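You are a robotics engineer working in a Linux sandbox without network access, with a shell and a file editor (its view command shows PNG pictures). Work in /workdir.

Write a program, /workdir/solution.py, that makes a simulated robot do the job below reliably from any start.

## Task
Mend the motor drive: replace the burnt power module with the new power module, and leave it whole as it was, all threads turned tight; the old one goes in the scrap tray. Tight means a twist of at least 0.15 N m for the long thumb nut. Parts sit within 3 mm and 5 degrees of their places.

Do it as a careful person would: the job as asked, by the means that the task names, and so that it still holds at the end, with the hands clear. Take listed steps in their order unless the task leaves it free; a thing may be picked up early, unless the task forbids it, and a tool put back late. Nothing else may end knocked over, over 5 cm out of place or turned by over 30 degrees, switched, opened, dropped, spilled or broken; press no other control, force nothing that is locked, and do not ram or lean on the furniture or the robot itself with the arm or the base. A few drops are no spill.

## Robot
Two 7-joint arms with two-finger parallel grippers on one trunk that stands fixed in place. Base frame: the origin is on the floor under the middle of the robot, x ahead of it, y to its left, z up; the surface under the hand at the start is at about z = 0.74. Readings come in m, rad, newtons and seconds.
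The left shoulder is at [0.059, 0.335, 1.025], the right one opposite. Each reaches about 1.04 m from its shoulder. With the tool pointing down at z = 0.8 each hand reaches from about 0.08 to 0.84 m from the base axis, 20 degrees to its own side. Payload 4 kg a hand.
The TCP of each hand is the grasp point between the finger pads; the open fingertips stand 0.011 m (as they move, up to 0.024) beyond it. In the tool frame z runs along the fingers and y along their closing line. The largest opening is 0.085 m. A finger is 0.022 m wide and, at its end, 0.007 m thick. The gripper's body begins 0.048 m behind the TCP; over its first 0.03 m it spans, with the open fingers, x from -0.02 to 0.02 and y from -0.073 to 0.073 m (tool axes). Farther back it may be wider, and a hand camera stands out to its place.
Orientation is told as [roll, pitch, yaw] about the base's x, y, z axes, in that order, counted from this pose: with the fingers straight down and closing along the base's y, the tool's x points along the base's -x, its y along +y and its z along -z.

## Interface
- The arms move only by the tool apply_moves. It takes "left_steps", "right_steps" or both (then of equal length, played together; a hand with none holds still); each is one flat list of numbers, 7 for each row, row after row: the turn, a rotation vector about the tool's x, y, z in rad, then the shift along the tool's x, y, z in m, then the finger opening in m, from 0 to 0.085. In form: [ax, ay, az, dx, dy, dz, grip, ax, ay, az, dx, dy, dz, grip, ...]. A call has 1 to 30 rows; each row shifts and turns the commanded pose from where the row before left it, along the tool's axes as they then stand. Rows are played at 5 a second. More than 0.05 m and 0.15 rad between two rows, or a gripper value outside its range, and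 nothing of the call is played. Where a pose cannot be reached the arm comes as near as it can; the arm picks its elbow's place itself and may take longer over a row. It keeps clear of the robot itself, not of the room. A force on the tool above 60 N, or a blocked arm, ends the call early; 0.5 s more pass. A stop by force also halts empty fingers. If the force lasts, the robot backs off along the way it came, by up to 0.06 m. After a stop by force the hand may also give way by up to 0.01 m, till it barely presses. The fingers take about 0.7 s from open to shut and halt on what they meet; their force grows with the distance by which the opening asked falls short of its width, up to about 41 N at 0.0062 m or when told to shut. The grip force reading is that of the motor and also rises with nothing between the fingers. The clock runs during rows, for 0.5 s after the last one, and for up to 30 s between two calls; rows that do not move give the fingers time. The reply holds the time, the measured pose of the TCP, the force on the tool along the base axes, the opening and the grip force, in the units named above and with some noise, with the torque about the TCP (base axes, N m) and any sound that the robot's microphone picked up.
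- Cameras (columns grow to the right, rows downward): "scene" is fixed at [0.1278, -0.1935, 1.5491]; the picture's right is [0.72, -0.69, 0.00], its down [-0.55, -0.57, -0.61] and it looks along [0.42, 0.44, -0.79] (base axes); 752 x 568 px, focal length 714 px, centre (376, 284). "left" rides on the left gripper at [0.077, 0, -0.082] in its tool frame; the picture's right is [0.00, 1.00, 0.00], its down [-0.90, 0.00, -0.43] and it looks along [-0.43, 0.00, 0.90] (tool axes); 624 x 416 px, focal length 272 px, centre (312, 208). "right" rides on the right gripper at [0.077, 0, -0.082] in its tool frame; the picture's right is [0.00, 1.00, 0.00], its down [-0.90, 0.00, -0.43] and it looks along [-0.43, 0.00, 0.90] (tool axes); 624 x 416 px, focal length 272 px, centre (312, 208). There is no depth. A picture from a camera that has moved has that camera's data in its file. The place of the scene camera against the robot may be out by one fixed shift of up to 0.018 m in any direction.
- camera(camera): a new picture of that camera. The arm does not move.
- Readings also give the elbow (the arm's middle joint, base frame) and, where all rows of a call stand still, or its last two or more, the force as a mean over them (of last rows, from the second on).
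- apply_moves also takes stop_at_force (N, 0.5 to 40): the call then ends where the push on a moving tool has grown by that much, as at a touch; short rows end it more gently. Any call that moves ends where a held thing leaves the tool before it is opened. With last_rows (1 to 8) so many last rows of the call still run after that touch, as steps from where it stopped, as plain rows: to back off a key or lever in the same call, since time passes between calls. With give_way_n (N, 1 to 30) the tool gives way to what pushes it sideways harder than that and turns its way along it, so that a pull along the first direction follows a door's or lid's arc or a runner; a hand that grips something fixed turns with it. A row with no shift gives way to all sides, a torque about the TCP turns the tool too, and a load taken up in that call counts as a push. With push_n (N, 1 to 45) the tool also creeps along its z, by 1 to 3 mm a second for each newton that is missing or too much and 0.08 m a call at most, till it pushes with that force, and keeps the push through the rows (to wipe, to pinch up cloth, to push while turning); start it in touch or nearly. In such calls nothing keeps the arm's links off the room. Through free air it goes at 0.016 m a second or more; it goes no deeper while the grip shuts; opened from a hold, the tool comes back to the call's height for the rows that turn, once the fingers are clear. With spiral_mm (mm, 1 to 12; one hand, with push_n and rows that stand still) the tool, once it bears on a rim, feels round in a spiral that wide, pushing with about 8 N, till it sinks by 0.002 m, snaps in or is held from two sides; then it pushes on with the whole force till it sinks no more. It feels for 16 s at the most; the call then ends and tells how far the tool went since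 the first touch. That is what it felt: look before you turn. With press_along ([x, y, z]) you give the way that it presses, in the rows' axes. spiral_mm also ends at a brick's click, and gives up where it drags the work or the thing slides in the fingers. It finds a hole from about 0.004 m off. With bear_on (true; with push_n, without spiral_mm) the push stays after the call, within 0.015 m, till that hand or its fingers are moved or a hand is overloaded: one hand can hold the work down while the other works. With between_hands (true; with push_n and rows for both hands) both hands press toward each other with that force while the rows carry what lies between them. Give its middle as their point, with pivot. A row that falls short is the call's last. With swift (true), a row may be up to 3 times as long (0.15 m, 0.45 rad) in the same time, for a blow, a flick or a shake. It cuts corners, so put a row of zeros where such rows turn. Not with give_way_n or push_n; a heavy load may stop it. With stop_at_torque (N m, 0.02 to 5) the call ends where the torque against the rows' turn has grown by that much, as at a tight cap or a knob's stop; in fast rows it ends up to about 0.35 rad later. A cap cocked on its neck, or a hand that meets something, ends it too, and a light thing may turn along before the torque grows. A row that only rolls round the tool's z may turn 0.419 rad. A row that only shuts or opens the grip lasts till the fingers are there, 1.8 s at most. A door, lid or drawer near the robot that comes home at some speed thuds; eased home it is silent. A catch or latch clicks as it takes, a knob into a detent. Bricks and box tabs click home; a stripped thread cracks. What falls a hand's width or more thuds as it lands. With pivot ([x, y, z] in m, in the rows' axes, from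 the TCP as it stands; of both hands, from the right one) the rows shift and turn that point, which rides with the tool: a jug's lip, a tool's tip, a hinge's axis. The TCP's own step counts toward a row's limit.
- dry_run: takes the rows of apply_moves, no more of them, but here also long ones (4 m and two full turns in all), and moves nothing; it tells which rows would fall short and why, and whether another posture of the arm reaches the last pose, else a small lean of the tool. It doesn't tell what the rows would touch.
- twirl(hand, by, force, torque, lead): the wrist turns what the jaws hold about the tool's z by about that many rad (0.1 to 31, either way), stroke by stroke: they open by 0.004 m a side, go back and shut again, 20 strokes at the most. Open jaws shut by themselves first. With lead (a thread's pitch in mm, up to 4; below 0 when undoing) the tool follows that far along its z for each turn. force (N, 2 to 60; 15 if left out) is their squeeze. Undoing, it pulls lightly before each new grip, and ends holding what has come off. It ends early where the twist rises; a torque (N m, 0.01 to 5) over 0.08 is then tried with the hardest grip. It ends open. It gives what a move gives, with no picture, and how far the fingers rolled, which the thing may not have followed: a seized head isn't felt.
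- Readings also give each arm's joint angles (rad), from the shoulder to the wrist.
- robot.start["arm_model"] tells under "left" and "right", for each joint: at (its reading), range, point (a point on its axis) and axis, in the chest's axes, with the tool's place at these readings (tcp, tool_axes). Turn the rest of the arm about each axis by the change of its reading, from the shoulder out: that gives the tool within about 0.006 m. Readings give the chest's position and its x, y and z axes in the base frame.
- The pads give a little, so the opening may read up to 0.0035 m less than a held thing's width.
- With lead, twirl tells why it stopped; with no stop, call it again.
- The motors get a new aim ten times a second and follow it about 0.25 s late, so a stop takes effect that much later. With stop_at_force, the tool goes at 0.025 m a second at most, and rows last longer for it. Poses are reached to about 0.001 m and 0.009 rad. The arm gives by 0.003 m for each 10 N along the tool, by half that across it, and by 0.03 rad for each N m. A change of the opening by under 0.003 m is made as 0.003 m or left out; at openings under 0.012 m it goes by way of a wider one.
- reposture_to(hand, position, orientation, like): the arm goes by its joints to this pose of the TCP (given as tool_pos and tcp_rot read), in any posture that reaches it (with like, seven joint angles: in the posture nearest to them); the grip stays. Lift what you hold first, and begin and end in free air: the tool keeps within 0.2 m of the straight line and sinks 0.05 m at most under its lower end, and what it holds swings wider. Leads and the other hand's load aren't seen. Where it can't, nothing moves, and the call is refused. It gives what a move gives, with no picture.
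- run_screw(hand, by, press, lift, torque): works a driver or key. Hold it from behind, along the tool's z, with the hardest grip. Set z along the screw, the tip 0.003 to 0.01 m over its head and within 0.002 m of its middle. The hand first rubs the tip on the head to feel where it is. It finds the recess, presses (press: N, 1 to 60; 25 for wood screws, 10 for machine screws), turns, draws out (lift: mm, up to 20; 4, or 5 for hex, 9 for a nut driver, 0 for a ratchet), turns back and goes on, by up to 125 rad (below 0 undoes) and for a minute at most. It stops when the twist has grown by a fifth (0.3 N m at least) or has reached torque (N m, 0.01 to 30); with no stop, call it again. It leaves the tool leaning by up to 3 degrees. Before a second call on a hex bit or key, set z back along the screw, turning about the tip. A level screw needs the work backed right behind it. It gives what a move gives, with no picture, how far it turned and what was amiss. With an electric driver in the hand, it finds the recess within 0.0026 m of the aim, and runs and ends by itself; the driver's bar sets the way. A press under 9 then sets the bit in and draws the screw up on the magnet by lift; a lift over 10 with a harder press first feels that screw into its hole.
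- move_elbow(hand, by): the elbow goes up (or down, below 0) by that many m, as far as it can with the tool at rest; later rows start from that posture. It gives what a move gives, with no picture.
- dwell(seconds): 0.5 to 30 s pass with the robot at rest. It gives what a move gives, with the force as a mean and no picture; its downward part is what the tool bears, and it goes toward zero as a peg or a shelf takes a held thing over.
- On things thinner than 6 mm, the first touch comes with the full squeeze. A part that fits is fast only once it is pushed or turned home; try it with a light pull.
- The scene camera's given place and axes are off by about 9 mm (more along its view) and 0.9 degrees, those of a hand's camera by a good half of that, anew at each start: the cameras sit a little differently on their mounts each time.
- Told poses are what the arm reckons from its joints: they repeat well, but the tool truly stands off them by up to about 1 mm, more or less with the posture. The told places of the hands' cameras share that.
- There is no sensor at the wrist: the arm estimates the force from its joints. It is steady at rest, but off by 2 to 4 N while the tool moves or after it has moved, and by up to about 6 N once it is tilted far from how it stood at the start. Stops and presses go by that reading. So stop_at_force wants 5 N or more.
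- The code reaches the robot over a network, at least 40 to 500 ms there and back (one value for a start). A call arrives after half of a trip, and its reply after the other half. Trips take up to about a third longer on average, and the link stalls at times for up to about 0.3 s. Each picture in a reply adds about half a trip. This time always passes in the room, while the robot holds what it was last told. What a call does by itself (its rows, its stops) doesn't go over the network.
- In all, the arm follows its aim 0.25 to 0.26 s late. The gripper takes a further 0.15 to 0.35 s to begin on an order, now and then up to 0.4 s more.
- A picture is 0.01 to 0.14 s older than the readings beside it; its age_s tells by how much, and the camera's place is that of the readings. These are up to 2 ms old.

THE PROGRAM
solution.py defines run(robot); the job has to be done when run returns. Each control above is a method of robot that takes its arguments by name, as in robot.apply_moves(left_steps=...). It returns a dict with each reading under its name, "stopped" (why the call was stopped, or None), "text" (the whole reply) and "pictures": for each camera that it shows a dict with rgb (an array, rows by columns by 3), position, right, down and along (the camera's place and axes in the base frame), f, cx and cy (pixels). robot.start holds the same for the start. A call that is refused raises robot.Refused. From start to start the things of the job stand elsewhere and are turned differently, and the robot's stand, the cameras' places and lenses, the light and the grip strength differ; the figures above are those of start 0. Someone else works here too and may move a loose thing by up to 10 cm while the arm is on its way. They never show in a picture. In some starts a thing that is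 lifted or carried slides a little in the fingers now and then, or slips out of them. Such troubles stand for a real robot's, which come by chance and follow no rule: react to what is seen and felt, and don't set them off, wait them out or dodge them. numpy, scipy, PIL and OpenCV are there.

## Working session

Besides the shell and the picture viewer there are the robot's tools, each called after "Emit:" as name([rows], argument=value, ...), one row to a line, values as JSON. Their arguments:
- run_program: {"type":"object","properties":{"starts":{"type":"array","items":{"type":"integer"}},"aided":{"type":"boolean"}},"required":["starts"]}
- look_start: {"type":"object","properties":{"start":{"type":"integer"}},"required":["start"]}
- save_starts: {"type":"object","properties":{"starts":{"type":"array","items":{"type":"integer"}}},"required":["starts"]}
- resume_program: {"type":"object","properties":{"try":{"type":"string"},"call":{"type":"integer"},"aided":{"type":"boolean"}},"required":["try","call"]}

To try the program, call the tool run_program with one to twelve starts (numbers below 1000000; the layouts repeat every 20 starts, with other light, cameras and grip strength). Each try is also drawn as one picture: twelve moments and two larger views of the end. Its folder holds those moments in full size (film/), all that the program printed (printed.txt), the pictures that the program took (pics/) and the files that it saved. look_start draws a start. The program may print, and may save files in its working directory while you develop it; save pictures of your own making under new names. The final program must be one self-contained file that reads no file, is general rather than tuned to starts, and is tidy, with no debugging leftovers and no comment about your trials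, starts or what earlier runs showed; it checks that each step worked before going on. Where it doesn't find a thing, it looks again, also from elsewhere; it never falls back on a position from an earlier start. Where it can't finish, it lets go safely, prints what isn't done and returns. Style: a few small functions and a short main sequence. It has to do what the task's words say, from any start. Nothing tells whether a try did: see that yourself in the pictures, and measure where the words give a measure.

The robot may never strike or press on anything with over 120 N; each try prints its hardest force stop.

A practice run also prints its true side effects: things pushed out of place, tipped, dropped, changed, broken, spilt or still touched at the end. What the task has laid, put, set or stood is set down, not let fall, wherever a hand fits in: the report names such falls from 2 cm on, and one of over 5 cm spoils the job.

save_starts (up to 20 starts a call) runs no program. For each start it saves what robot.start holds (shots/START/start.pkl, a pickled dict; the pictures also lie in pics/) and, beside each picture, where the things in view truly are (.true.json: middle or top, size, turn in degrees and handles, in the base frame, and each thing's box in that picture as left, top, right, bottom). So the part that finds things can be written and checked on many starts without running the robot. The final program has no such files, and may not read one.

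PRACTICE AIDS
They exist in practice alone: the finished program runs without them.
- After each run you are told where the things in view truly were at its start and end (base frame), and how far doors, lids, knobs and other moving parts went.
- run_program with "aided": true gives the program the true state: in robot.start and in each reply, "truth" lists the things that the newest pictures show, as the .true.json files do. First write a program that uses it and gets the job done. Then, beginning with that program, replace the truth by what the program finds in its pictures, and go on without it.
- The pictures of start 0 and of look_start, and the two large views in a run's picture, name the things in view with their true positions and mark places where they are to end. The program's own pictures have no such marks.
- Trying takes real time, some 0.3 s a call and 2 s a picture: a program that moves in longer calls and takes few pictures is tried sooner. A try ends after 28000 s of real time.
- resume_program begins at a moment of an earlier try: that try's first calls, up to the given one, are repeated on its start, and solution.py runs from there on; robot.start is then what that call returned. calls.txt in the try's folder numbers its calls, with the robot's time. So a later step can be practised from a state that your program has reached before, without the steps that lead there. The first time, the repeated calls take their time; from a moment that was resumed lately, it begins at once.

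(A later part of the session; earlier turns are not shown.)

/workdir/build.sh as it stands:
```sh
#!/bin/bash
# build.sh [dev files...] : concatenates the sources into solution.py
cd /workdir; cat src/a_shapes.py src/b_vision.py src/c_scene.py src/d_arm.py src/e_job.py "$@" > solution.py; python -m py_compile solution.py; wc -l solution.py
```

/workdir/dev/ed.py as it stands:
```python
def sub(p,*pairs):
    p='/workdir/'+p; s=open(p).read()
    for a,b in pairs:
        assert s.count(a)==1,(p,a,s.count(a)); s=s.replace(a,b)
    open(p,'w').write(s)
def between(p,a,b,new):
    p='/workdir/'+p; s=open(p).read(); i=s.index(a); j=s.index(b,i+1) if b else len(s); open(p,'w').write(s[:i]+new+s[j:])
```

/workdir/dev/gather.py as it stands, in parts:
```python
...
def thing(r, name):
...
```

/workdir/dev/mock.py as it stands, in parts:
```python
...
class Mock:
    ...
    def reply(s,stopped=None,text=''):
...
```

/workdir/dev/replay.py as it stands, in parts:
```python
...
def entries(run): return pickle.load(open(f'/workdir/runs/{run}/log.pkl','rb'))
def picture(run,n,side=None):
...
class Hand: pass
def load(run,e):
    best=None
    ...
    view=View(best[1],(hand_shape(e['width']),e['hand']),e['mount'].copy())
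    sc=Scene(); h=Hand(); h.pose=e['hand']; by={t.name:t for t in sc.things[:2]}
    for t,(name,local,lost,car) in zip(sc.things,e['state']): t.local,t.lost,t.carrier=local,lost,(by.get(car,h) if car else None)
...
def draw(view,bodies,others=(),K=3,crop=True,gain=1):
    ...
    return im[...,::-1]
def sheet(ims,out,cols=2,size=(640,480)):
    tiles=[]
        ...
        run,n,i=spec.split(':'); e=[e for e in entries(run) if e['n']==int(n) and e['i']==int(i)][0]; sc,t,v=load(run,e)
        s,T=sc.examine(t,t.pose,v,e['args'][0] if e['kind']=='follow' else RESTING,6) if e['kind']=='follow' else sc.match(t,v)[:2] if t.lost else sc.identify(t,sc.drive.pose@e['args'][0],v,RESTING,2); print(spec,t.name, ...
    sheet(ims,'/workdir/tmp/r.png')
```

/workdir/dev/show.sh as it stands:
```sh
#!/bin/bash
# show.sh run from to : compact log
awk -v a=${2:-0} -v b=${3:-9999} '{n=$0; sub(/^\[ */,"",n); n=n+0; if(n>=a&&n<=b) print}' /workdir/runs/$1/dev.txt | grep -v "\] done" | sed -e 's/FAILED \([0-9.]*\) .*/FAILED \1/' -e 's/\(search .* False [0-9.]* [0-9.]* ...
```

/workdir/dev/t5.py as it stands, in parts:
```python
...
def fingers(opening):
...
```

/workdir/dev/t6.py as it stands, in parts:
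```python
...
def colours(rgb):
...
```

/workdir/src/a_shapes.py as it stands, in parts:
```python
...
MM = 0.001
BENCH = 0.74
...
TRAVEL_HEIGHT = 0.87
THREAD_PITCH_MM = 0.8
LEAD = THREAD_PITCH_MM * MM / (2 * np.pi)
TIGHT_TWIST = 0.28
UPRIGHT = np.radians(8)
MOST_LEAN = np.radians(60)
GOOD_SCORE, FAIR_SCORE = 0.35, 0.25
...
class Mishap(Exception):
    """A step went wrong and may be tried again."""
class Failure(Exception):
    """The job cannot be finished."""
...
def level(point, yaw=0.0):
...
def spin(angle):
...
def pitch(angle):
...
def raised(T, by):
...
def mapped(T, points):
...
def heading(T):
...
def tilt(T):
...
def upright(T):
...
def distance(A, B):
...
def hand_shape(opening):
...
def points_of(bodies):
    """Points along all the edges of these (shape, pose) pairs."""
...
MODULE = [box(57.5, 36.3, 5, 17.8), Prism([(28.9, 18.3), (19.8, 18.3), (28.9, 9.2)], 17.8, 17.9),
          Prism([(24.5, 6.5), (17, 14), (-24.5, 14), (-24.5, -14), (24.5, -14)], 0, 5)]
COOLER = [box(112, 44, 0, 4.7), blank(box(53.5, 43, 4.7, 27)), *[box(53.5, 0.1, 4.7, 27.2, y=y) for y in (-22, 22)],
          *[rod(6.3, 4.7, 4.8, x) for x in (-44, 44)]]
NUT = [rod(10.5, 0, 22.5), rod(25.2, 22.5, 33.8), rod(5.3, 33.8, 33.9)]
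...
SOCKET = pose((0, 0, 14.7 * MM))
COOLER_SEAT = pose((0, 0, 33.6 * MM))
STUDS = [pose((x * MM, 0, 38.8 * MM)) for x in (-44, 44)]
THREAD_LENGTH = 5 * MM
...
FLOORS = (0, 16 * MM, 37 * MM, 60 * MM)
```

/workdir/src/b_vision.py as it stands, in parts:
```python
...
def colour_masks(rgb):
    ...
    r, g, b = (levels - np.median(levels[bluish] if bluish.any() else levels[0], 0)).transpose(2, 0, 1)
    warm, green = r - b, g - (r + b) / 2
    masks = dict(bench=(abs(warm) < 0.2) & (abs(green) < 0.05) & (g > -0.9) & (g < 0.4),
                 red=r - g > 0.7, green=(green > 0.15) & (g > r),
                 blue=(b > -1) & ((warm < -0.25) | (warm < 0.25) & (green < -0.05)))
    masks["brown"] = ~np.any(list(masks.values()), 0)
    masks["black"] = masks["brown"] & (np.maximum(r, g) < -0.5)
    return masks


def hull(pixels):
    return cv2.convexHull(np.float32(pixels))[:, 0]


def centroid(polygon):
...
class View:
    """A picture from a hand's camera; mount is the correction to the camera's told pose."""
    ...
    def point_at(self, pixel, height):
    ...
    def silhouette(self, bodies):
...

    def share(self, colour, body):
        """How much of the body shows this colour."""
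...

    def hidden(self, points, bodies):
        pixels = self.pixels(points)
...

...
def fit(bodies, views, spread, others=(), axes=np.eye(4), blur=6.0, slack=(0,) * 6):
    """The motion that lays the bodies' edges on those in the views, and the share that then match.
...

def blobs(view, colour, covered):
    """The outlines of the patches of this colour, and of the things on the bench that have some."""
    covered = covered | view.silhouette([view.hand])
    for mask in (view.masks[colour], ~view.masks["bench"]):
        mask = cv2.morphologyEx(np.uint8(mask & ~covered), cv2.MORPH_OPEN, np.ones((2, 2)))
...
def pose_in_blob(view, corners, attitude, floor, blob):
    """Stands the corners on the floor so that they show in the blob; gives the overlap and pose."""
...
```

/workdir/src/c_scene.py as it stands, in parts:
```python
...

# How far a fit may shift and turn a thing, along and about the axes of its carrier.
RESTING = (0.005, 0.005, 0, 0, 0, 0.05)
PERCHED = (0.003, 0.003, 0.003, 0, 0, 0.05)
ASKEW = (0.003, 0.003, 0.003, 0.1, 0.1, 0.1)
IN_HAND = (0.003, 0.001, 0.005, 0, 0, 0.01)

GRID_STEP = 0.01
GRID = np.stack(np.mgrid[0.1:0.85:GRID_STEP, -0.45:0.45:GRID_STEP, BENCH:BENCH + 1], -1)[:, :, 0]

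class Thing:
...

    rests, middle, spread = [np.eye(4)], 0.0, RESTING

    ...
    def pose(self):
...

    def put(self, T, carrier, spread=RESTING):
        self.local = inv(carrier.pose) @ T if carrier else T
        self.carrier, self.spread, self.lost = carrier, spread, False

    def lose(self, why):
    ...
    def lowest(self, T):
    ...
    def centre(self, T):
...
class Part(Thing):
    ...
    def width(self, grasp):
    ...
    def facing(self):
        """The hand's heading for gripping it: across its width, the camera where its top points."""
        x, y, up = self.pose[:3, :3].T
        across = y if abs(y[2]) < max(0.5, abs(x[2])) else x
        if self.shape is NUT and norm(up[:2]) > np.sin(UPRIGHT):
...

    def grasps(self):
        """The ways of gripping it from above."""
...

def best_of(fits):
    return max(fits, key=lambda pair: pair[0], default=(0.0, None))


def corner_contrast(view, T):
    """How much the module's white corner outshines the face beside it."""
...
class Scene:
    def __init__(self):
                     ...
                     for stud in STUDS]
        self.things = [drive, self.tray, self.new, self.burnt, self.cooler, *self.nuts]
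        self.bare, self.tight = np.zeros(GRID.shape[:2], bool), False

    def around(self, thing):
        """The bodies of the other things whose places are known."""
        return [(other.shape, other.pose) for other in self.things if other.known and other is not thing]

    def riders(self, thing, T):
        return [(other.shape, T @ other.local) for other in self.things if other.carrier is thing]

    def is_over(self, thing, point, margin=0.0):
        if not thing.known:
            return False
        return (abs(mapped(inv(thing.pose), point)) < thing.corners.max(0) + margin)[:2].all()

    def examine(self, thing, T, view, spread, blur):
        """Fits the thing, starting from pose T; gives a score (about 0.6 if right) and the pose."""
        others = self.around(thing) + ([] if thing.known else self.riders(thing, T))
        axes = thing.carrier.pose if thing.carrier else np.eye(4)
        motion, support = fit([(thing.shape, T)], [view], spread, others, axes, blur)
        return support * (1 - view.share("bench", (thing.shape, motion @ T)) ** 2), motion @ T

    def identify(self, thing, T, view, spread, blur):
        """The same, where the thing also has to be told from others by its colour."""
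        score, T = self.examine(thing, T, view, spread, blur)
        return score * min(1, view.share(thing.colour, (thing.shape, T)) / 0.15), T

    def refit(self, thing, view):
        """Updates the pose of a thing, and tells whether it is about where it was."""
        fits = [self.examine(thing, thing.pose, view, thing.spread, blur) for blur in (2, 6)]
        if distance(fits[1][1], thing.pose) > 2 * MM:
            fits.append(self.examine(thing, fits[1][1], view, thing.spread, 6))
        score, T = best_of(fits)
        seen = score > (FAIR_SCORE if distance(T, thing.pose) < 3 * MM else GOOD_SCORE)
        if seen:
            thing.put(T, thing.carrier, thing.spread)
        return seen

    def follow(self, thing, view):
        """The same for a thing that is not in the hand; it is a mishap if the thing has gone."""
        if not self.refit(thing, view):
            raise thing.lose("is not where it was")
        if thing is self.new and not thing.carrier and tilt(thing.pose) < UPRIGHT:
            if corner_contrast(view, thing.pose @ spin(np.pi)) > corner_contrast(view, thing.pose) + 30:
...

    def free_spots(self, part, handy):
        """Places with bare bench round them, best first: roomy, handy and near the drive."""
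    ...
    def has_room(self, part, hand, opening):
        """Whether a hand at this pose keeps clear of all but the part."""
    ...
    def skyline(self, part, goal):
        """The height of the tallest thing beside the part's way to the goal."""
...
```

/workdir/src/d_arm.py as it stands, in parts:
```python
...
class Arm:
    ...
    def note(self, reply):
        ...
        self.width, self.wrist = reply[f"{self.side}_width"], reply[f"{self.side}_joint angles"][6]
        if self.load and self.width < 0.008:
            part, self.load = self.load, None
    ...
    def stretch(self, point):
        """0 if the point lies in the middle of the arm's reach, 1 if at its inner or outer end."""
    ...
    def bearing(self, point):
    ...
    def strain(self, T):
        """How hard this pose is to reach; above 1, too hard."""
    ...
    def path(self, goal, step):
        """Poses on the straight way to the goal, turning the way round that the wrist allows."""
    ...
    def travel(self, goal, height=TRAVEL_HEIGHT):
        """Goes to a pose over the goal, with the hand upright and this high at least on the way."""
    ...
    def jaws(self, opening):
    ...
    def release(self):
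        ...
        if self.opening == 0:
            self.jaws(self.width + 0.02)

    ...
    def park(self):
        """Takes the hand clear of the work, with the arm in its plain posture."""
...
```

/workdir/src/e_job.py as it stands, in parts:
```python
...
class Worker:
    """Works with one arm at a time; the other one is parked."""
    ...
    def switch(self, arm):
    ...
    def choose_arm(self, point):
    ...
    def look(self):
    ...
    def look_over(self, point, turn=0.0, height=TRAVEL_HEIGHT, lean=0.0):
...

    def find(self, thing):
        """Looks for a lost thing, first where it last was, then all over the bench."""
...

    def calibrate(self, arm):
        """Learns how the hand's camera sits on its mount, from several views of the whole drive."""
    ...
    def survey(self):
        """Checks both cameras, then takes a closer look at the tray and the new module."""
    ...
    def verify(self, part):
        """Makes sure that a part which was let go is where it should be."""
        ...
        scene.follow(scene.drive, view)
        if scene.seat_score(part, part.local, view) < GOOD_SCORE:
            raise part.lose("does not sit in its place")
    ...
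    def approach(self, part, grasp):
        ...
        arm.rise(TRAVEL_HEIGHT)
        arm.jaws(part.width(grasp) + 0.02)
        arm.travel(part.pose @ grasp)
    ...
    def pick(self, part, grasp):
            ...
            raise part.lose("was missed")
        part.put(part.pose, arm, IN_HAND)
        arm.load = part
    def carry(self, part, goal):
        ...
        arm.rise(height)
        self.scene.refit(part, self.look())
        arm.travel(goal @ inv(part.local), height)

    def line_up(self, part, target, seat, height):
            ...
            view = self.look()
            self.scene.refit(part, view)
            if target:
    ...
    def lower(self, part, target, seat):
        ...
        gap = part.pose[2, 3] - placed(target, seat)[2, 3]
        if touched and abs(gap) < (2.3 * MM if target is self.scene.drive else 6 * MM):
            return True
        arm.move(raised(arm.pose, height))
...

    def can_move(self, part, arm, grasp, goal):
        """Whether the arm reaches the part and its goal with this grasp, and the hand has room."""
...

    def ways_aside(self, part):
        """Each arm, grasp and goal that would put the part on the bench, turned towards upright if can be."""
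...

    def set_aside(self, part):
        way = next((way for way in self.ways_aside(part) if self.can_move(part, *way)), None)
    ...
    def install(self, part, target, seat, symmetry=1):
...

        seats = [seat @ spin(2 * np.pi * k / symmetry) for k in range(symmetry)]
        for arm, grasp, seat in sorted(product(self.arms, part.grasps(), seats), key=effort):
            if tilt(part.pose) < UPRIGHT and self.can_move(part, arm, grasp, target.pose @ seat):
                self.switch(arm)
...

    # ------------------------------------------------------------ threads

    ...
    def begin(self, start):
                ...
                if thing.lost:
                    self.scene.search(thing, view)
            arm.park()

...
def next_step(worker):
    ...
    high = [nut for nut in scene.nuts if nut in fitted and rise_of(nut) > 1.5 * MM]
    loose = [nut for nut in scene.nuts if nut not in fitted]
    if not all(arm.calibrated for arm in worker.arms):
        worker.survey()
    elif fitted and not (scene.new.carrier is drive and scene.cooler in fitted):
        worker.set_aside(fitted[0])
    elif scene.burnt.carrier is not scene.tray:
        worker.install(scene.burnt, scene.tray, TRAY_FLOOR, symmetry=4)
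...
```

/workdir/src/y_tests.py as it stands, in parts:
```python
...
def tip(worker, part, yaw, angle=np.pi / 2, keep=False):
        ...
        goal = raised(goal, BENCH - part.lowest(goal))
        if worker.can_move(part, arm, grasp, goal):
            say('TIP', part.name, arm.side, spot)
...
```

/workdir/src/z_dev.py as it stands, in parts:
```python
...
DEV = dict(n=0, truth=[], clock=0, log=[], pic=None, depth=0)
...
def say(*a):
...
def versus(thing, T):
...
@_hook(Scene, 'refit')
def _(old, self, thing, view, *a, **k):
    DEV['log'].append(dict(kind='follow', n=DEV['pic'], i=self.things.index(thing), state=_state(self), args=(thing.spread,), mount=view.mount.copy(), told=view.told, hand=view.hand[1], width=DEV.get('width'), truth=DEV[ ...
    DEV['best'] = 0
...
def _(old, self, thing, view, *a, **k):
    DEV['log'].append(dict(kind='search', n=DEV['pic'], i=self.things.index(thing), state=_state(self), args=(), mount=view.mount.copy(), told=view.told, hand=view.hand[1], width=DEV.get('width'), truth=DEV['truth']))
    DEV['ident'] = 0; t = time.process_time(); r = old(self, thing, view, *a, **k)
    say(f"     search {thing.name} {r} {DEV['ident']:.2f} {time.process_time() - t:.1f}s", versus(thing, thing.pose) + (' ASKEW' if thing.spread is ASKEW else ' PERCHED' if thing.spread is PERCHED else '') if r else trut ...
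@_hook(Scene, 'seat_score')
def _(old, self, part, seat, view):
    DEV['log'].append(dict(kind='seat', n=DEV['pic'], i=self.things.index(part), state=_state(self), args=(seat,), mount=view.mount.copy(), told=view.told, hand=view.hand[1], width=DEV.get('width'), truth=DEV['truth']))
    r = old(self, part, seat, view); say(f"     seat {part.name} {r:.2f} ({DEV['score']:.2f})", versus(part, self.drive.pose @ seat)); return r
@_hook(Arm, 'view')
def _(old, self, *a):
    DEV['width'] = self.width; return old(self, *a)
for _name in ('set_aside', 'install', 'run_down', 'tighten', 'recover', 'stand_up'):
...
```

```bash
cd /workdir/dev && python - <<'EOF'
from ed import *
between('src/b_vision.py','    warm, green = r - b','def hull(','''    warm, green = r - b, g - (r + b) / 2
    return dict(bench=(abs(warm) < 0.2) & (abs(green) < 0.05) & (g > -0.9) & (g < 0.4),
                red=r - g > 0.7, green=(green > 0.15) & (g > r),
                blue=(b > -1) & ((warm < -0.25) | (warm < 0.25) & (green < -0.05)),
                brown=(r - g > np.maximum(0.15, 0.36 + 0.15 * g)) & (r - g < 1) & (g - b > 0.1),
                black=(abs(r - g - 0.2) < 0.2) & (abs(g - b - 0.1) < 0.3) & (g < -0.5))


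''')
between('src/b_vision.py','    def share(self','    def hidden(','')
sub('src/b_vision.py',('def blobs(view','''def shares(views, body, *colours):
    """How much of the body shows each of these colours."""
    areas = [(view, view.silhouette([body]) & ~view.silhouette([view.hand])) for view in views]
    size = sum(area.sum() for _, area in areas) + 50
    return [sum(view.masks[colour][area].sum() for view, area in areas) / size for colour in colours]


def blobs(view'''))
between('src/c_scene.py','# How far a fit','GRID_STEP =','''# How far a fit may shift and turn a thing, along and about the axes of its carrier.
RESTING = (0.005, 0.005, 0, 0, 0, 0.05)
ASKEW = (0.005, 0.005, 0.005, 0.1, 0.1, 0.1)
IN_HAND = (0.003, 0.001, 0.005, 0, 0, 0.01)

''')
sub('src/c_scene.py',
 ('rests, middle, spread = [np.eye(4)], 0.0, RESTING','rests, middle = [np.eye(4)], 0.0'),
 ('''    def put(self, T, carrier, spread=RESTING):
        self.local = inv(carrier.pose) @ T if carrier else T
        self.carrier, self.spread, self.lost = carrier, spread, False
''','''    def put(self, T, carrier):
        self.local = inv(carrier.pose) @ T if carrier else T
        self.carrier, self.lost = carrier, False
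'''),
 ('abs(y[2]) < max(0.5, abs(x[2]))','abs(y[2]) < max(0.2, abs(x[2]))'))
between('src/c_scene.py','    def grasps(self','def best_of','''    def headings(self):
        """The hand's headings at which it fits between the fingers."""
        count = 12 if self.shape is NUT and abs(self.pose[2, 2]) > 0.9 else 4
        yaws = self.facing() + 2 * np.pi * np.arange(count) / count
        return [yaw for yaw in yaws if self.width(inv(self.pose) @ spin(yaw)) < 0.066]


''')
between('src/c_scene.py','    def around(self','    def free_spots(','''    def around(self, thing):
        """The bodies of the other things whose places are known, but for those that it carries."""
        return [(other.shape, other.pose) for other in self.things
                if other.known and thing not in (other, other.carrier)]

    def riders(self, thing, T):
        return [(other.shape, T @ other.local) for other in self.things if other.carrier is thing]

    def is_over(self, thing, point, margin):
        return thing.known and (abs(mapped(inv(thing.pose), point)) < thing.corners.max(0) + margin)[:2].all()

    def examine(self, thing, T, views, spread, blur):
        """Fits the thing, starting from pose T; gives a score (about 0.6 if right) and the pose."""
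        axes = thing.carrier.pose if thing.carrier else np.eye(4)
        motion, support = fit([(thing.shape, T)], views, spread, self.around(thing) + self.riders(thing, T), axes, blur)
        bare = shares(views, (thing.shape, motion @ T), *{"bench", "green"} - {thing.colour})
        return support * (1 - sum(bare) ** 2), motion @ T

    def identify(self, thing, T, views, spread, blur):
        """The same, where the thing also has to be told from others by its colour and place."""
        score, T = self.examine(thing, T, views, spread, blur)
        taken = any(shape is thing.shape and norm(thing.centre(T) - thing.centre(place)) < 0.015
                    for shape, place in self.around(thing))
        return score * min(1, shares(views, (thing.shape, T), thing.colour)[0] / 0.2) * (not taken), T

    def refit(self, thing, view, spread):
        """Updates the pose of a thing, and tells whether it is about where it was."""
        fits = [self.examine(thing, thing.pose, [view], spread, blur) for blur in (2, 6)]
        if distance(fits[1][1], thing.pose) > 2 * MM:
            fits.append(self.examine(thing, fits[1][1], [view], spread, 6))
        score, T = best_of(fits)
        seen = score > (FAIR_SCORE if distance(T, thing.pose) < 3 * MM else GOOD_SCORE)
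        if seen:
            thing.put(T, thing.carrier)
        return seen

    def follow(self, thing, view):
        """The same for a thing that is not in the hand; it is a mishap if the thing has gone."""
        if not self.refit(thing, view, RESTING):
            raise thing.lose("is not where it was")
        if thing is self.new and not thing.carrier and tilt(thing.pose) < UPRIGHT:
            if corner_contrast(view, thing.pose @ spin(np.pi)) > corner_contrast(view, thing.pose) + 30:
                thing.local = thing.local @ spin(np.pi)
                raise Mishap(f"the {thing.name} lies the other way round")

    def seat_score(self, part, seat, views):
        """How well the views agree with the part sitting in this place on the drive."""
        score, T = self.identify(part, self.drive.pose @ seat, views, RESTING, 2)
        return score * (distance(T, self.drive.pose @ seat) < 3 * MM)

    def free_seats(self, part):
        places = [(MODULE, SOCKET), (COOLER, COOLER_SEAT),
                  *[(NUT, raised(stud, THREAD_LENGTH / 2)) for stud in STUDS]]
        taken = [other.local for other in self.things if other.carrier is self.drive]
        return [seat for shape, seat in places if shape is part.shape and self.drive.known
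                and all(distance(seat, local) > 4 * MM for local in taken)]

    def guesses(self, thing, view):
        """The best rough poses of the thing, on the bench or on the drive, that explain a blob in the view."""
        alike = [(other.shape, other.pose) for other in self.things if other.known and other.colour == thing.colour]
        corners = np.vstack([thing.corners, *[points_of([body])[::9] for body in self.riders(thing, np.eye(4))]])
        found = []
        for blob, rest, height in product(blobs(view, thing.colour, alike), thing.rests, FLOORS):
            point = view.point_at(centroid(blob), BENCH + height + 0.01)
            if self.is_over(self.drive, point, 0.03 if height else -0.01) == bool(height):
                tries = [pose_in_blob(view, corners, spin(yaw) @ rest, BENCH + height, blob)
                         for yaw in np.radians(range(0, 360, 15))]
                found += [(*entry, ASKEW if height else RESTING) for entry in ranked(tries)[:3] if entry[0] > 0.5]
        return ranked(found)[:12]

    def vary(self, thing, T, views, spread, turns):
        """The best fit after one of these turns about the thing's centre."""
        about = pose(thing.centre(T))
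        fits = [self.identify(thing, about @ turn @ inv(about) @ T, views, spread, 6) for turn in turns]
        before = T if thing.local is None else thing.pose
        return max(fits, key=lambda entry: entry[0] + 0.01 * entry[1][:2, 0] @ before[:2, 0])

    def matches(self, thing, views):
        """Scores and poses for the thing at rest on the bench and, held to be less likely, lying askew."""
        fits = ranked((*self.identify(thing, T, views, spread, 10), spread)
                      for view in views for _, T, spread in self.guesses(thing, view))
        for _, T, _ in [entry for entry in fits if entry[2] is RESTING][:1]:
            yield self.vary(thing, T, views, RESTING, QUARTER_TURNS)
        for score, T, _ in fits[:2] if isinstance(thing, Part) and len(views) > 1 else []:
            for turns in (TILTS, QUARTER_TURNS, TILTS):
                score, T = self.vary(thing, T, views, ASKEW, turns)
            yield score - 0.06, T

    def search(self, thing, views):
        """Looks for a lost thing all over the views, and tells whether it was found."""
        score, T = best_of(self.matches(thing, views))
        seated, seat = best_of((self.seat_score(thing, seat, views), seat) for seat in self.free_seats(thing))
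        if seated > max(GOOD_SCORE, score - 0.05):
            thing.put(self.drive.pose @ seat, self.drive)
        elif score > GOOD_SCORE:
            scrapped = thing is self.burnt and self.is_over(self.tray, thing.centre(T), -0.02)
            thing.put(T, self.tray if scrapped else None)
        return thing.known

''')
sub('src/c_scene.py',('''def best_of(fits):
    return max(fits, key=lambda pair: pair[0], default=(0.0, None))
''','''def ranked(entries):
    return sorted(entries, key=lambda entry: -entry[0])


def best_of(fits):
    return max(fits, key=lambda entry: entry[0], default=(0.0, None))
'''),
('GRID_STEP = 0.01\n','''QUARTER_TURNS = [spin(k * np.pi / 2) for k in range(4)]
TILTS = [np.eye(4), *[turn @ pitch(0.45) @ inv(turn) for turn in QUARTER_TURNS]]
GRID_STEP = 0.01
'''))
sub('src/b_vision.py',('''def blobs(view, colour, covered):
    """The outlines of the patches of this colour, and of the things on the bench that have some."""
    covered = covered | view.silhouette([view.hand])
''','''def blobs(view, colour, known):
    """Outlines of patches of this colour, and of things that have some, beside the known bodies."""
    covered = view.silhouette([view.hand, *known])
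'''))
between('src/e_job.py','    def find(self','    def calibrate(','''    def look_round(self, point, height):
        self.choose_arm(point)
        return [self.look_over(point, turn, height) for turn in (-1.8, 0, 1.8)]

    def find(self, thing):
        """Looks for a lost thing, first where it last was, then all over the bench."""
        lookouts = [(np.array(point), 1.0) for point in product((0.5, 0.35, 0.65), (-0.12, 0.12))]
        if thing.local is not None:
            lookouts.insert(0, (thing.pose[:3, 3], 0.89))
        for point, height in lookouts:
            if self.scene.search(thing, self.look_round(point, height)):
                thing.lost = norm(thing.pose[:3, 3] - self.arm.pose[:3, 3]) > 0.16
                if thing.known or self.scene.search(thing, self.look_round(thing.pose[:3, 3], 0.89)):
                    return
        raise Failure(f"the {thing.name} is nowhere to be seen")

''')
sub('src/e_job.py',
 ('scene.seat_score(part, part.local, view)','scene.seat_score(part, part.local, [view])'),
 ('part.put(part.pose, arm, IN_HAND)','part.put(part.pose, arm)'),
 ('''self.scene.refit(part, self.look())
        arm.travel(''','''self.scene.refit(part, self.look(), IN_HAND)
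        arm.travel('''),
 ('self.scene.refit(part, view)','self.scene.refit(part, view, IN_HAND)'),
 ('''self.scene.refit(part, self.look())
        gap''','''self.scene.refit(part, self.look(), IN_HAND)
        gap'''),
 ('else 6 * MM):\n            return True','else 15 * MM):\n            return True'),
 ('self.scene.search(thing, view)\n            arm.park()','self.scene.search(thing, [view])\n            arm.park()'),
 ('''        seats = [seat @ spin(2 * np.pi * k / symmetry) for k in range(symmetry)]
        for arm, grasp, seat in sorted(product(self.arms, part.grasps(), seats), key=effort):
''','''        seats = [seat @ spin(2 * np.pi * k / symmetry) for k in range(symmetry)]
        for arm, grasp, seat in sorted(product(self.arms, map(part.grasp, part.headings()), seats), key=effort):
'''))
between('src/e_job.py','    def ways_aside(self','    def set_aside(','''    def holds(self, part):
        """Each arm and grasp for the part, with a turn about the fingers' closing line; best first."""
        def effort(hold):
            arm, grasp, turn = hold
            return arm.strain(part.pose @ grasp) + 0.5 * (arm is not self.arm) + 20 * part.width(grasp) - 20 * turn

        if self.arm.load:
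            return [(self.arm, inv(part.local), 0)]
        turn = min(tilt(part.pose), np.pi / 2)
        grasps = [(part.grasp(yaw), 0) for yaw in part.headings()]
        grasps += [(part.grasp(yaw, min(0, MOST_LEAN - turn)), turn) for yaw in part.headings()
                   if tilt(pitch(turn) @ spin(-yaw) @ part.pose) < tilt(part.pose) - max(UPRIGHT, 0.6 * turn)]
        return sorted(((arm, *grasp) for arm, grasp in product(self.arms, grasps)), key=effort)

    def ways_aside(self, part):
        """Each arm, grasp and goal that would put the part on the bench, with room to stand it up later."""
        spots = self.scene.free_spots(part, sum(arm.stretch(GRID) < 0.75 for arm in self.arms))
        for (arm, grasp, turn), spot in product(self.holds(part), spots[:60]):
            there = level(spot, arm.bearing(spot) + arm.sign * np.pi / 2)
            here = level(part.centre(part.pose), heading(part.pose @ grasp) if turn else part.facing())
            goal = there @ pitch(turn) @ inv(here) @ part.pose
            if tilt(goal) < UPRIGHT:
                goal = upright(goal)
            if tilt(goal) < MOST_LEAN / 2 or self.scene.has_room(
                    part, raised(there, 0.02) @ pitch(MOST_LEAN - np.pi / 2), 0.085):
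                yield arm, grasp, raised(goal, BENCH - part.lowest(goal))

''')
sub('src/z_dev.py',
 ("args=(thing.spread,), mount","args=a, mount"),
 (" + (' ASKEW' if thing.spread is ASKEW else ' PERCHED' if thing.spread is PERCHED else '')",""),
 ("def _(old, self, thing, view, *a, **k):\n    DEV['log'].append(dict(kind='search', n=DEV['pic'], i","def _(old, self, thing, views, *a, **k):\n    view = views[-1]\n    DEV['log'].append(dict(kind='search', n=DEV['pic'], views=[v.meta for v in views], bare=self.bare.copy(), i"),
 ("r = old(self, thing, view, *a, **k)\n    say(f\"     search","r = old(self, thing, views, *a, **k)\n    say(f\"     search"),
 ("def _(old, self, part, seat, view):\n","def _(old, self, part, seat, views):\n    view = views[-1]\n"),
 ("r = old(self, part, seat, view);","r = old(self, part, seat, views);"),
 ("DEV['width'] = self.width; return old(self, *a)","DEV['width'] = self.width; v = old(self, *a); v.meta = dict(n=DEV['pic'], hand=v.hand[1], width=self.width, mount=v.mount.copy()); return v"))
between('dev/replay.py','def load(run','    sc=Scene()','''def load_view(run,e):
    best=None
    for f in picture(run,e['n']):
        j=json.load(open(f[:-4]+'.json')); j['rgb']=cv2.imread(f)[...,::-1]
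        d=norm(np.array(j['position'])-e['hand'][:3,3])
        if best is None or d<best[0]: best=(d,j)
    return View(best[1],(hand_shape(e['width']),e['hand']),e['mount'].copy())
def views_of(run,e): return [load_view(run,m) for m in e.get('views',[e])]
def load(run,e):
    view=load_view(run,e)
''')
between('dev/replay.py',"        s,T=sc.examine",'    sheet(ims','''        vs=views_of(run,e); S.DEV['truth']=e['truth']
        s,T=sc.examine(t,t.pose,vs,e['args'][0],6) if e['kind']=='follow' else best_of(sc.matches(t,vs)) if t.lost else sc.identify(t,sc.drive.pose@e['args'][0],vs,RESTING,2)
        print(spec,t.name,round(s,2),versus(t,T) if T is not None else '')
        ims+=[draw(v,[(t.shape,T)],sc.around(t),gain=float(os.environ.get('GAIN',1))) if T is not None and not os.environ.get('RAW') else np.uint8(v.rgb)[...,::-1] for v in vs]
''')
sub('dev/replay.py',("sheet(ims,'/workdir/tmp/r.png')","sheet(ims,'/workdir/tmp/r.png',cols=3,size=(420,300))"))
EOF
cd .. && ./build.sh src/z_dev.py && cd dev && export OMP_NUM_THREADS=1 OPENBLAS_NUM_THREADS=1 && cat > t15.py <<'EOF'
from replay import *
import time
def test(run,ns,i):
    E=entries(run); es=[[e for e in E if e['n']==n][0] for n in ns]; sc,t,v=load(run,[e for e in E if e['n']==ns[0] and e['kind']=='search'][0]); vs=[load_view(run,e) for e in es]; S.DEV['truth']=es[0]['truth']
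    t0=time.time(); ms=list(sc.matches(t,vs)); print(run,ns,round(time.time()-t0,1),[round(sc.seat_score(t,s,vs),2) for s in sc.free_seats(t)])
    for s,T in ms: print('   ',round(s,2),versus(t,T))
    return [draw(v,[(t.shape,best_of(ms)[1])],sc.around(t)) for v in vs]
ims=test('015_start32',(122,125,130),3)+test('015_start32',(122,125),3)+test('015_start2',(55,59),5)+test('015_start19',(55,60),5)
sheet(ims,'/workdir/tmp/r.png',cols=3,size=(420,300))
EOF
dev=1; ../dev/show.sh 015_start2 52 62 100; python t15.py
```

```text
1195 solution.py
[ 55 307.0] seat thumb nut 0.11 (0.11) err [10.8 0.2 1.3] tilt 0.0/0
[ 55 307.0] search thumb nut True 0.53 2.1s err [-0.4 -0.1 -0.9] tilt 0.0/0 PERCHED
[ 55 307.0] STEP set_aside ['thumb nut']
[ 58 312.6] f thumb nut 0.52 err [-0.4 -0.4 -0.9] tilt 0.0/0
[ 60 314.0] f thumb nut 0.55 err [-0.4 -0.3 -0.6] tilt 0.0/0
[ 62 316.4] f thumb nut 0.55 err [-0.4 -0.3 -0.3] tilt 0.0/0
015_start32 (122, 125, 130) 12.6 [np.float64(0.0)]
    0.34 err [ 2.5  1.3 -9.5] yaw -1.1(-9) tilt 0.0/23
    0.49 err [ 1.3  1.2 -0.4] yaw -1.0(-9) tilt 22.5/23
    0.49 err [ 1.3  1.2 -0.4] yaw -1.0(-9) tilt 22.5/23
015_start32 (122, 125) 5.8 [np.float64(0.0)]
    0.29 err [ 1.4  1.7 -9.5] yaw -1.2(-9) tilt 0.0/23
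    0.48 err [ 1.2  1.2 -0.4] yaw -1.0(-9) tilt 22.8/23
    0.48 err [ 1.2  1.2 -0.4] yaw -1.0(-9) tilt 22.8/23Traceback (most recent call last):
  File "/workdir/dev/t15.py", line 8, in <module>
    ims=test('015_start32',(122,125,130),3)+test('015_start32',(122,125),3)+test('015_start2',(55,59),5)+test('015_start19',(55,60),5)
                                                                            ~~~~^^^^^^^^^^^^^^^^^^^^^^^^
  File "/workdir/dev/t15.py", line 4, in test
    E=entries(run); es=[[e for e in E if e['n']==n][0] for n in ns]; sc,t,v=load(run,[e for e in E if e['n']==ns[0] and e['kind']=='search'][0]); vs=[load_view(run,e) for e in es]; S.DEV['truth']=es[0]['truth']
                        ~~~~~~~~~~~~~~~~~~~~~~~~~~~^^^
IndexError: list index out of range
```

```bash
cd /workdir/dev && python - <<'EOF'
from ed import *
sub('src/c_scene.py',("taken = [other.local for other in self.things if other.carrier is self.drive]","taken = [other.local for other in self.things if other.known and other.carrier is self.drive]"))
sub('src/d_arm.py',("        if self.load and self.width < 0.008:","        if self.load and (self.width < 0.008 or \"left the tool\" in (reply[\"stopped\"] or \"\")):"))
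EOF
cd .. && cat > src/x_chaos.py <<'EOF'

# ======== forced drops (dev) ========
MOST_STEPS = 80
CH = dict(rng=None, left=5)
_carry = Worker.carry
def carry(self, part, goal):
    if CH['rng'] is None: CH['rng'] = np.random.default_rng(int(self.arm.robot.start['pictures']['left']['rgb'].sum()) % 100000)
    rng, arm, drive = CH['rng'], self.arm, self.scene.drive.pose
    if CH['left'] and rng.random() < 0.45 and tilt(arm.pose) < UPRIGHT:
        CH['left'] -= 1
        share = rng.random() ** 1.5 * 0.8
        if distance(goal, drive) < distance(part.pose, drive): share = 1 - share
        mid = part.pose.copy(); mid[:3, 3] = goal[:3, 3]; mid[:2, 3] = part.pose[:2, 3] * (1 - share) + goal[:2, 3] * share
        floor = max(self.scene.skyline(part, goal), part.lowest(goal) + part.entry)
        mid = raised(mid, floor - part.entry - part.lowest(mid))
        full = arm.path(goal @ inv(part.local), 0.002); hand = full[int(share * (len(full) - 1))]
        if tilt(hand) < UPRIGHT: mid[:3, :3] = (hand @ part.local)[:3, :3]
        _carry(self, part, mid)
        say('DROP', part.name, f'share {share:.2f}', 'rel', (inv(drive) @ part.pose)[:3, 3] * 1e3)
        arm.jaws(arm.width + 0.012); arm.jaws(0)
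    _carry(self, part, goal)
Worker.carry = carry
EOF
./build.sh src/z_dev.py src/x_chaos.py && export OMP_NUM_THREADS=1 OPENBLAS_NUM_THREADS=1 && (M=mockA python dev/mock.py 15 > tmp/a.txt 2>&1 & M=mockB python dev/mock.py 2 > tmp/b.txt 2>&1; wait); cat tmp/a.txt tmp/b.txt; grep -h "MOCK\|DROP" runs/mockA/dev.txt runs/mockB/dev.txt | grep -v "in bench"
```

```text
1217 solution.py
[63] Trying again: the thumb nut slipped out of the fingers.
[91] Trying again: the thumb nut slipped out of the fingers.
[114] Trying again: the cooler slipped out of the fingers.
[122] Stopped: there is no way to move the burnt power module.
[124] Not done: scrap the burnt module.
[124] Not done: put in the new module.
[124] Not done: put back the cooler and tighten its nuts.
motor dr [0.662, 0.056, 0.764] y-119 t0 | scrap tr [0.539, 0.284, 0.742] y-80 t0 | new powe [0.584, -0.067, 0.749] y-98 t0 | burnt po [0.662, 0.056, 0.764] y-119 t0 | module c [0.601, 0.042, 0.802] y-175 t0 | long thu [0.575, 0.084, 0.757] y91 t0 | long thu [0.638, 0.018, 0.805] y-122 t0 [None, None]
[60] Trying again: the thumb nut slipped out of the fingers.
[193] Trying again: the thumb nut slipped out of the fingers.
motor dr [0.492, 0.054, 0.764] y-99 t0 | scrap tr [0.465, 0.264, 0.742] y-102 t0 | new powe [0.492, 0.054, 0.764] y-99 t0 | burnt po [0.467, 0.264, 0.753] y-12 t0 | module c [0.492, 0.054, 0.787] y-99 t0 | long thu [0.499, 0.097, 0.796] y-70 t0 | long thu [0.485, 0.01, 0.796] y39 t0 [np.float64(39.0), np.float64(39.0)]
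[ 61  239.2] DROP thumb nut share 0.71 rel [ 17.5 -89.7  73.2]
[ 61  239.2] MOCK fall long thumb nut 0.07307647921483607
[ 89  433.2] DROP thumb nut share 0.02 rel [44.9 -2.1 73.2]
[ 89  433.2] MOCK fall long thumb nut 0.025076479214836134
[112  452.2] DROP cooler share 0.30 rel [ 41.6 -46.6  93.9]
[112  452.2] MOCK fall module cooler 0.045934045077649976
[ 58  241.4] DROP thumb nut share 0.56 rel [-23.2 -69.4  73.2]
[ 58  241.4] MOCK fall long thumb nut 0.07307309992029232
[191  510.0] DROP thumb nut share 0.30 rel [-29.4 -48.9  72.9]
[191  510.0] MOCK fall long thumb nut 0.0728013867898778
```

```bash
cd /workdir/dev && python - <<'EOF'
from ed import *
between('src/e_job.py','    def can_move(self','    # ------------------------------------------------------------ threads','''    def can_hold(self, part, T, arm, grasp):
        """Whether the arm reaches the part at pose T with this grasp, and the hand has room there."""
        return arm.strain(T @ grasp) < 1 and self.scene.has_room(part, T @ grasp, part.width(grasp) + CLEARANCE)

    def holds(self, part):
        """Each arm and grasp that can take the part, with a turn towards upright; best first."""
        def effort(hold):
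            arm, (grasp, turn, cost) = hold
            return cost + arm.strain(part.pose @ grasp) + 0.5 * (arm is not self.arm) + 20 * part.width(grasp)

        turn = min(tilt(part.pose), np.pi / 2)
        grasps = [(part.grasp(yaw, min(0, MOST_LEAN - turn)), turn, -9) for yaw in part.headings()
                  if tilt(pitch(turn) @ spin(-yaw) @ part.pose) < tilt(part.pose) - max(UPRIGHT, 0.6 * turn)]
        grasps += [(part.grasp(yaw) @ pose((x * MM, 0, z * MM)), 0, abs(x) + z)
                   for yaw, x, z in product(part.headings(), (0, -7, 7), (0, 4, 8))]
        for arm, (grasp, turn, _) in sorted(product(self.arms, grasps), key=effort):
            if self.can_hold(part, part.pose, arm, grasp):
                yield arm, grasp, turn

    def way_aside(self, part):
        """An arm, a grasp and a goal on the bench, with room there to stand the part up if need be."""
        spots = self.scene.free_spots(part, sum(arm.stretch(GRID) < 0.75 for arm in self.arms))
        for arm, grasp, turn in [(self.arm, inv(part.local), 0)] if self.arm.load else self.holds(part):
            here = level(part.centre(part.pose), heading(part.pose @ grasp) if turn else part.facing())
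            for spot in spots[:60]:
                there = level(spot, arm.bearing(spot) + arm.sign * np.pi / 2)
                goal = there @ pitch(turn) @ inv(here) @ part.pose
                goal = upright(goal) if tilt(goal) < UPRIGHT else goal
                goal = raised(goal, BENCH - part.lowest(goal))
                leaning = raised(there, 0.02) @ pitch(MOST_LEAN - np.pi / 2)
                if self.can_hold(part, goal, arm, grasp) and (
                        tilt(goal) < MOST_LEAN / 2 or self.scene.has_room(part, leaning, 0.085)):
                    return arm, grasp, goal
        raise Failure(f"there is no way to move the {part.name}")

    def set_aside(self, part):
        (arm, grasp, goal), standing = self.way_aside(part), tilt(part.pose) < UPRIGHT
        if not arm.load:
            self.switch(arm)
            self.pick(part, grasp)
        self.place(part, None, goal)
        if standing:
            self.verify(part)
        else:
            part.lost = True
            self.find(part)

    def install(self, part, target, seat, symmetry=1):
        """Puts a part in its place, or first on the bench if the hand cannot take it there as it lies."""
        def effort(option):
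            arm, grasp, seat = option
            strains = [arm.strain(T @ grasp) for T in (part.pose, target.pose @ seat)]
            return max(strains) + 0.1 * sum(strains) + 0.3 * (arm is not self.arm) + 30 * part.width(grasp)

        seats = [seat @ spin(2 * np.pi * k / symmetry) for k in range(symmetry)]
        for arm, grasp, seat in sorted(product(self.arms, map(part.grasp, part.headings()), seats), key=effort):
            if all(self.can_hold(part, T, arm, grasp) for T in (part.pose, target.pose @ seat)):
                self.switch(arm)
                self.pick(part, grasp)
                self.place(part, target, seat)
                return self.verify(part)
        self.set_aside(part)

''')
sub('src/e_job.py',('arm.jaws(part.width(grasp) + 0.02)','arm.jaws(part.width(grasp) + CLEARANCE)'),
 ('''    if not all(arm.calibrated for arm in worker.arms):
        worker.survey()
''','''    if not all(arm.calibrated for arm in worker.arms):
        worker.survey()
    elif fallen:
        worker.set_aside(max(fallen, key=lambda part: part.lowest(part.pose)))
'''),
 ('''    loose = [nut for nut in scene.nuts if nut not in fitted]
''','''    loose = [nut for nut in scene.nuts if nut not in fitted]
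    fallen = [part for part in scene.parts
              if not part.carrier and (tilt(part.pose) > UPRIGHT or part.pose[2, 3] > BENCH + 3 * MM)]
'''))
sub('src/c_scene.py',('''        self.things = [drive, self.tray, self.new, self.burnt, self.cooler, *self.nuts]
''','''        self.parts = [self.new, self.burnt, self.cooler, *self.nuts]
        self.things = [drive, self.tray, *self.parts]
'''))
sub('src/d_arm.py',('self.jaws(self.width + 0.02)','self.jaws(self.width + CLEARANCE)'))
sub('src/a_shapes.py',('THREAD_PITCH_MM = 0.8\n','CLEARANCE = 0.016\nTHREAD_PITCH_MM = 0.8\n'))
sub('src/y_tests.py',('worker.can_move(part, arm, grasp, goal)','all(worker.can_hold(part, T, arm, grasp) for T in (part.pose, goal))'))
EOF
cd .. && ./build.sh src/z_dev.py src/x_chaos.py && export OMP_NUM_THREADS=1 OPENBLAS_NUM_THREADS=1 && (M=mockA python dev/mock.py 15 > tmp/a.txt 2>&1 & M=mockB python dev/mock.py 12 > tmp/b.txt 2>&1; wait); cat tmp/a.txt tmp/b.txt; grep -h "MOCK\|DROP" runs/mockA/dev.txt runs/mockB/dev.txt | grep -v "in bench"
```

```text
1222 solution.py
[63] Trying again: the thumb nut slipped out of the fingers.
[91] Trying again: the thumb nut slipped out of the fingers.
[114] Trying again: the thumb nut slipped out of the fingers.
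[178] Trying again: the burnt power module slipped out of the fingers.
[200] Trying again: the burnt power module slipped out of the fingers.
motor dr [0.662, 0.056, 0.764] y-119 t0 | scrap tr [0.539, 0.284, 0.742] y-80 t0 | new powe [0.662, 0.056, 0.764] y-119 t0 | burnt po [0.541, 0.284, 0.753] y10 t0 | module c [0.662, 0.056, 0.787] y-119 t0 | long thu [0.641, 0.017, 0.796] y133 t0 | long thu [0.683, 0.095, 0.796] y-114 t0 [np.float64(39.0), np.float64(39.0)]
[60] Trying again: the thumb nut slipped out of the fingers.
[82] Trying again: the thumb nut slipped out of the fingers.
[104] Trying again: the thumb nut slipped out of the fingers.
[126] Trying again: the thumb nut slipped out of the fingers.
motor dr [0.501, 0.122, 0.764] y-103 t0 | scrap tr [0.699, 0.251, 0.742] y-69 t0 | new powe [0.501, 0.122, 0.764] y-103 t0 | burnt po [0.7, 0.251, 0.753] y21 t0 | module c [0.501, 0.122, 0.787] y-103 t0 | long thu [0.511, 0.165, 0.796] y119 t0 | long thu [0.491, 0.079, 0.796] y171 t0 [np.float64(39.0), np.float64(39.0)]
[ 61  239.2] DROP thumb nut share 0.71 rel [ 17.5 -89.7  73.2]
[ 61  239.2] MOCK fall long thumb nut 0.07307647921483562
[ 89  433.2] DROP thumb nut share 0.02 rel [44.9 -2.1 73.2]
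[ 89  433.2] MOCK fall long thumb nut 0.025076479214836134
[112  453.6] DROP thumb nut share 0.30 rel [ 61.9 -40.3  72.8]
[112  453.6] MOCK fall long thumb nut 0.024819580436729383
[176  496.2] DROP burnt power module share 0.63 rel [ -88.5 -138.2   59. ]
[176  496.2] MOCK fall burnt power module 0.05901925625000026
[198  513.0] DROP burnt power module share 0.12 rel [ -53.2 -135.6   45.9]
[198  513.0] MOCK fall burnt power module 0.04591925624999982
[ 58  240.8] DROP thumb nut share 0.18 rel [-34.1 -22.4  73.2]
[ 58  240.8] MOCK fall long thumb nut 0.025076479214836134
[ 80  254.4] DROP thumb nut share 0.17 rel [-30.  -40.3  73. ]
[ 80  254.4] MOCK fall long thumb nut 0.024840889474656014
[102  270.2] DROP thumb nut share 0.01 rel [-29.8 -41.1  72.9]
[102  270.2] MOCK fall long thumb nut 0.024882212208960253
[124  286.4] DROP thumb nut share 0.03 rel [-29.3 -43.8  72.9]
[124  286.4] MOCK fall long thumb nut 0.0248618044016804
[170  494.4] MOCK wrist limit
[170  494.4] MOCK wrist limit
[170  494.4] MOCK wrist limit
[258  558.4] DROP cooler share 0.96 rel [ 8.8 -1.9 60.5]
[258  558.4] MOCK fall module cooler 0.01263902499999947
```

```bash
cd /workdir && dev/show.sh mockB 160 182 170
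```

```text
[160 311.6] f drv 0.67 err [-0. -0. -0.] yaw 0.0(-103) tilt 0.0/0
[162 313.2] f drv 0.65 err [-0. -0.1 -0. ] yaw 0.0(-103) tilt 0.0/0
[164 373.6] twirl left -16.0, 20.0, 0.6} [0.4911, 0.0791, 0.829] [0.0, -0.0, 0.766] F [0, 0, 0] w 0.0376 q [0. 0. 0. 0. 0. 0. 1.8] fingers rolled: -16.000
[165 373.6] f drv 0.68 err [-0. -0. -0.] yaw 0.1(-103) tilt 0.0/0
[167 434.0] twirl left -16.0, 20.0, 0.6} [0.4911, 0.0791, 0.829] [0.0, -0.0, 0.274] F [0, 0, 0] w 0.0376 q [0. 0. 0. 0. 0. 0. 2.3] fingers rolled: -16.000
[168 434.0] f drv 0.65 err [-0. 0. -0.] yaw 0.0(-103) tilt 0.0/0
[170 494.4] twirl left -16.0, 20.0, 0.6} [0.4911, 0.0791, 0.8329] [0.0, -0.0, -0.448] F [0, 0, 0] w 0.025161449126964382 q [0. 0. 0. 0. 0. 0. 3.1] it has come off its thr
[170 494.4] MOCK wrist limit
[170 494.4] MOCK wrist limit
[170 494.4] MOCK wrist limit
[172 495.0] f thumb nut 0.63 err [0. 0.2 0.2] tilt 0.0/0 held [ -0. -0. -44.] lean -0.0
[175 501.6] f thumb nut 0.64 err [ 0. -0. 0.2] tilt 0.0/0 held [ -0. 0. -44.] lean -0.0
[177 502.6] f thumb nut 0.63 err [-0. -0. -0.] tilt 0.0/0 held [ -0. 0. -44.] lean -0.0
[178 504.0] am left [0.36, 0.07, 0.7841] [0.0, -0.0, -2.294] F [0, 0, 0] w 0.025161449126964382 q [ 0. 0. 0. 0. 0. 0. -1.6] force 
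[179 504.0] f thumb nut 0.64 err [-0. -0. 0.1] tilt 0.0/0 held [ -0. 0. -44.] lean -0.0
[182 504.6] f thumb nut 0.63 err [-0. -0.1 0. ] tilt 0.0/0
[182 504.6] STEP set_aside ['cooler']
```

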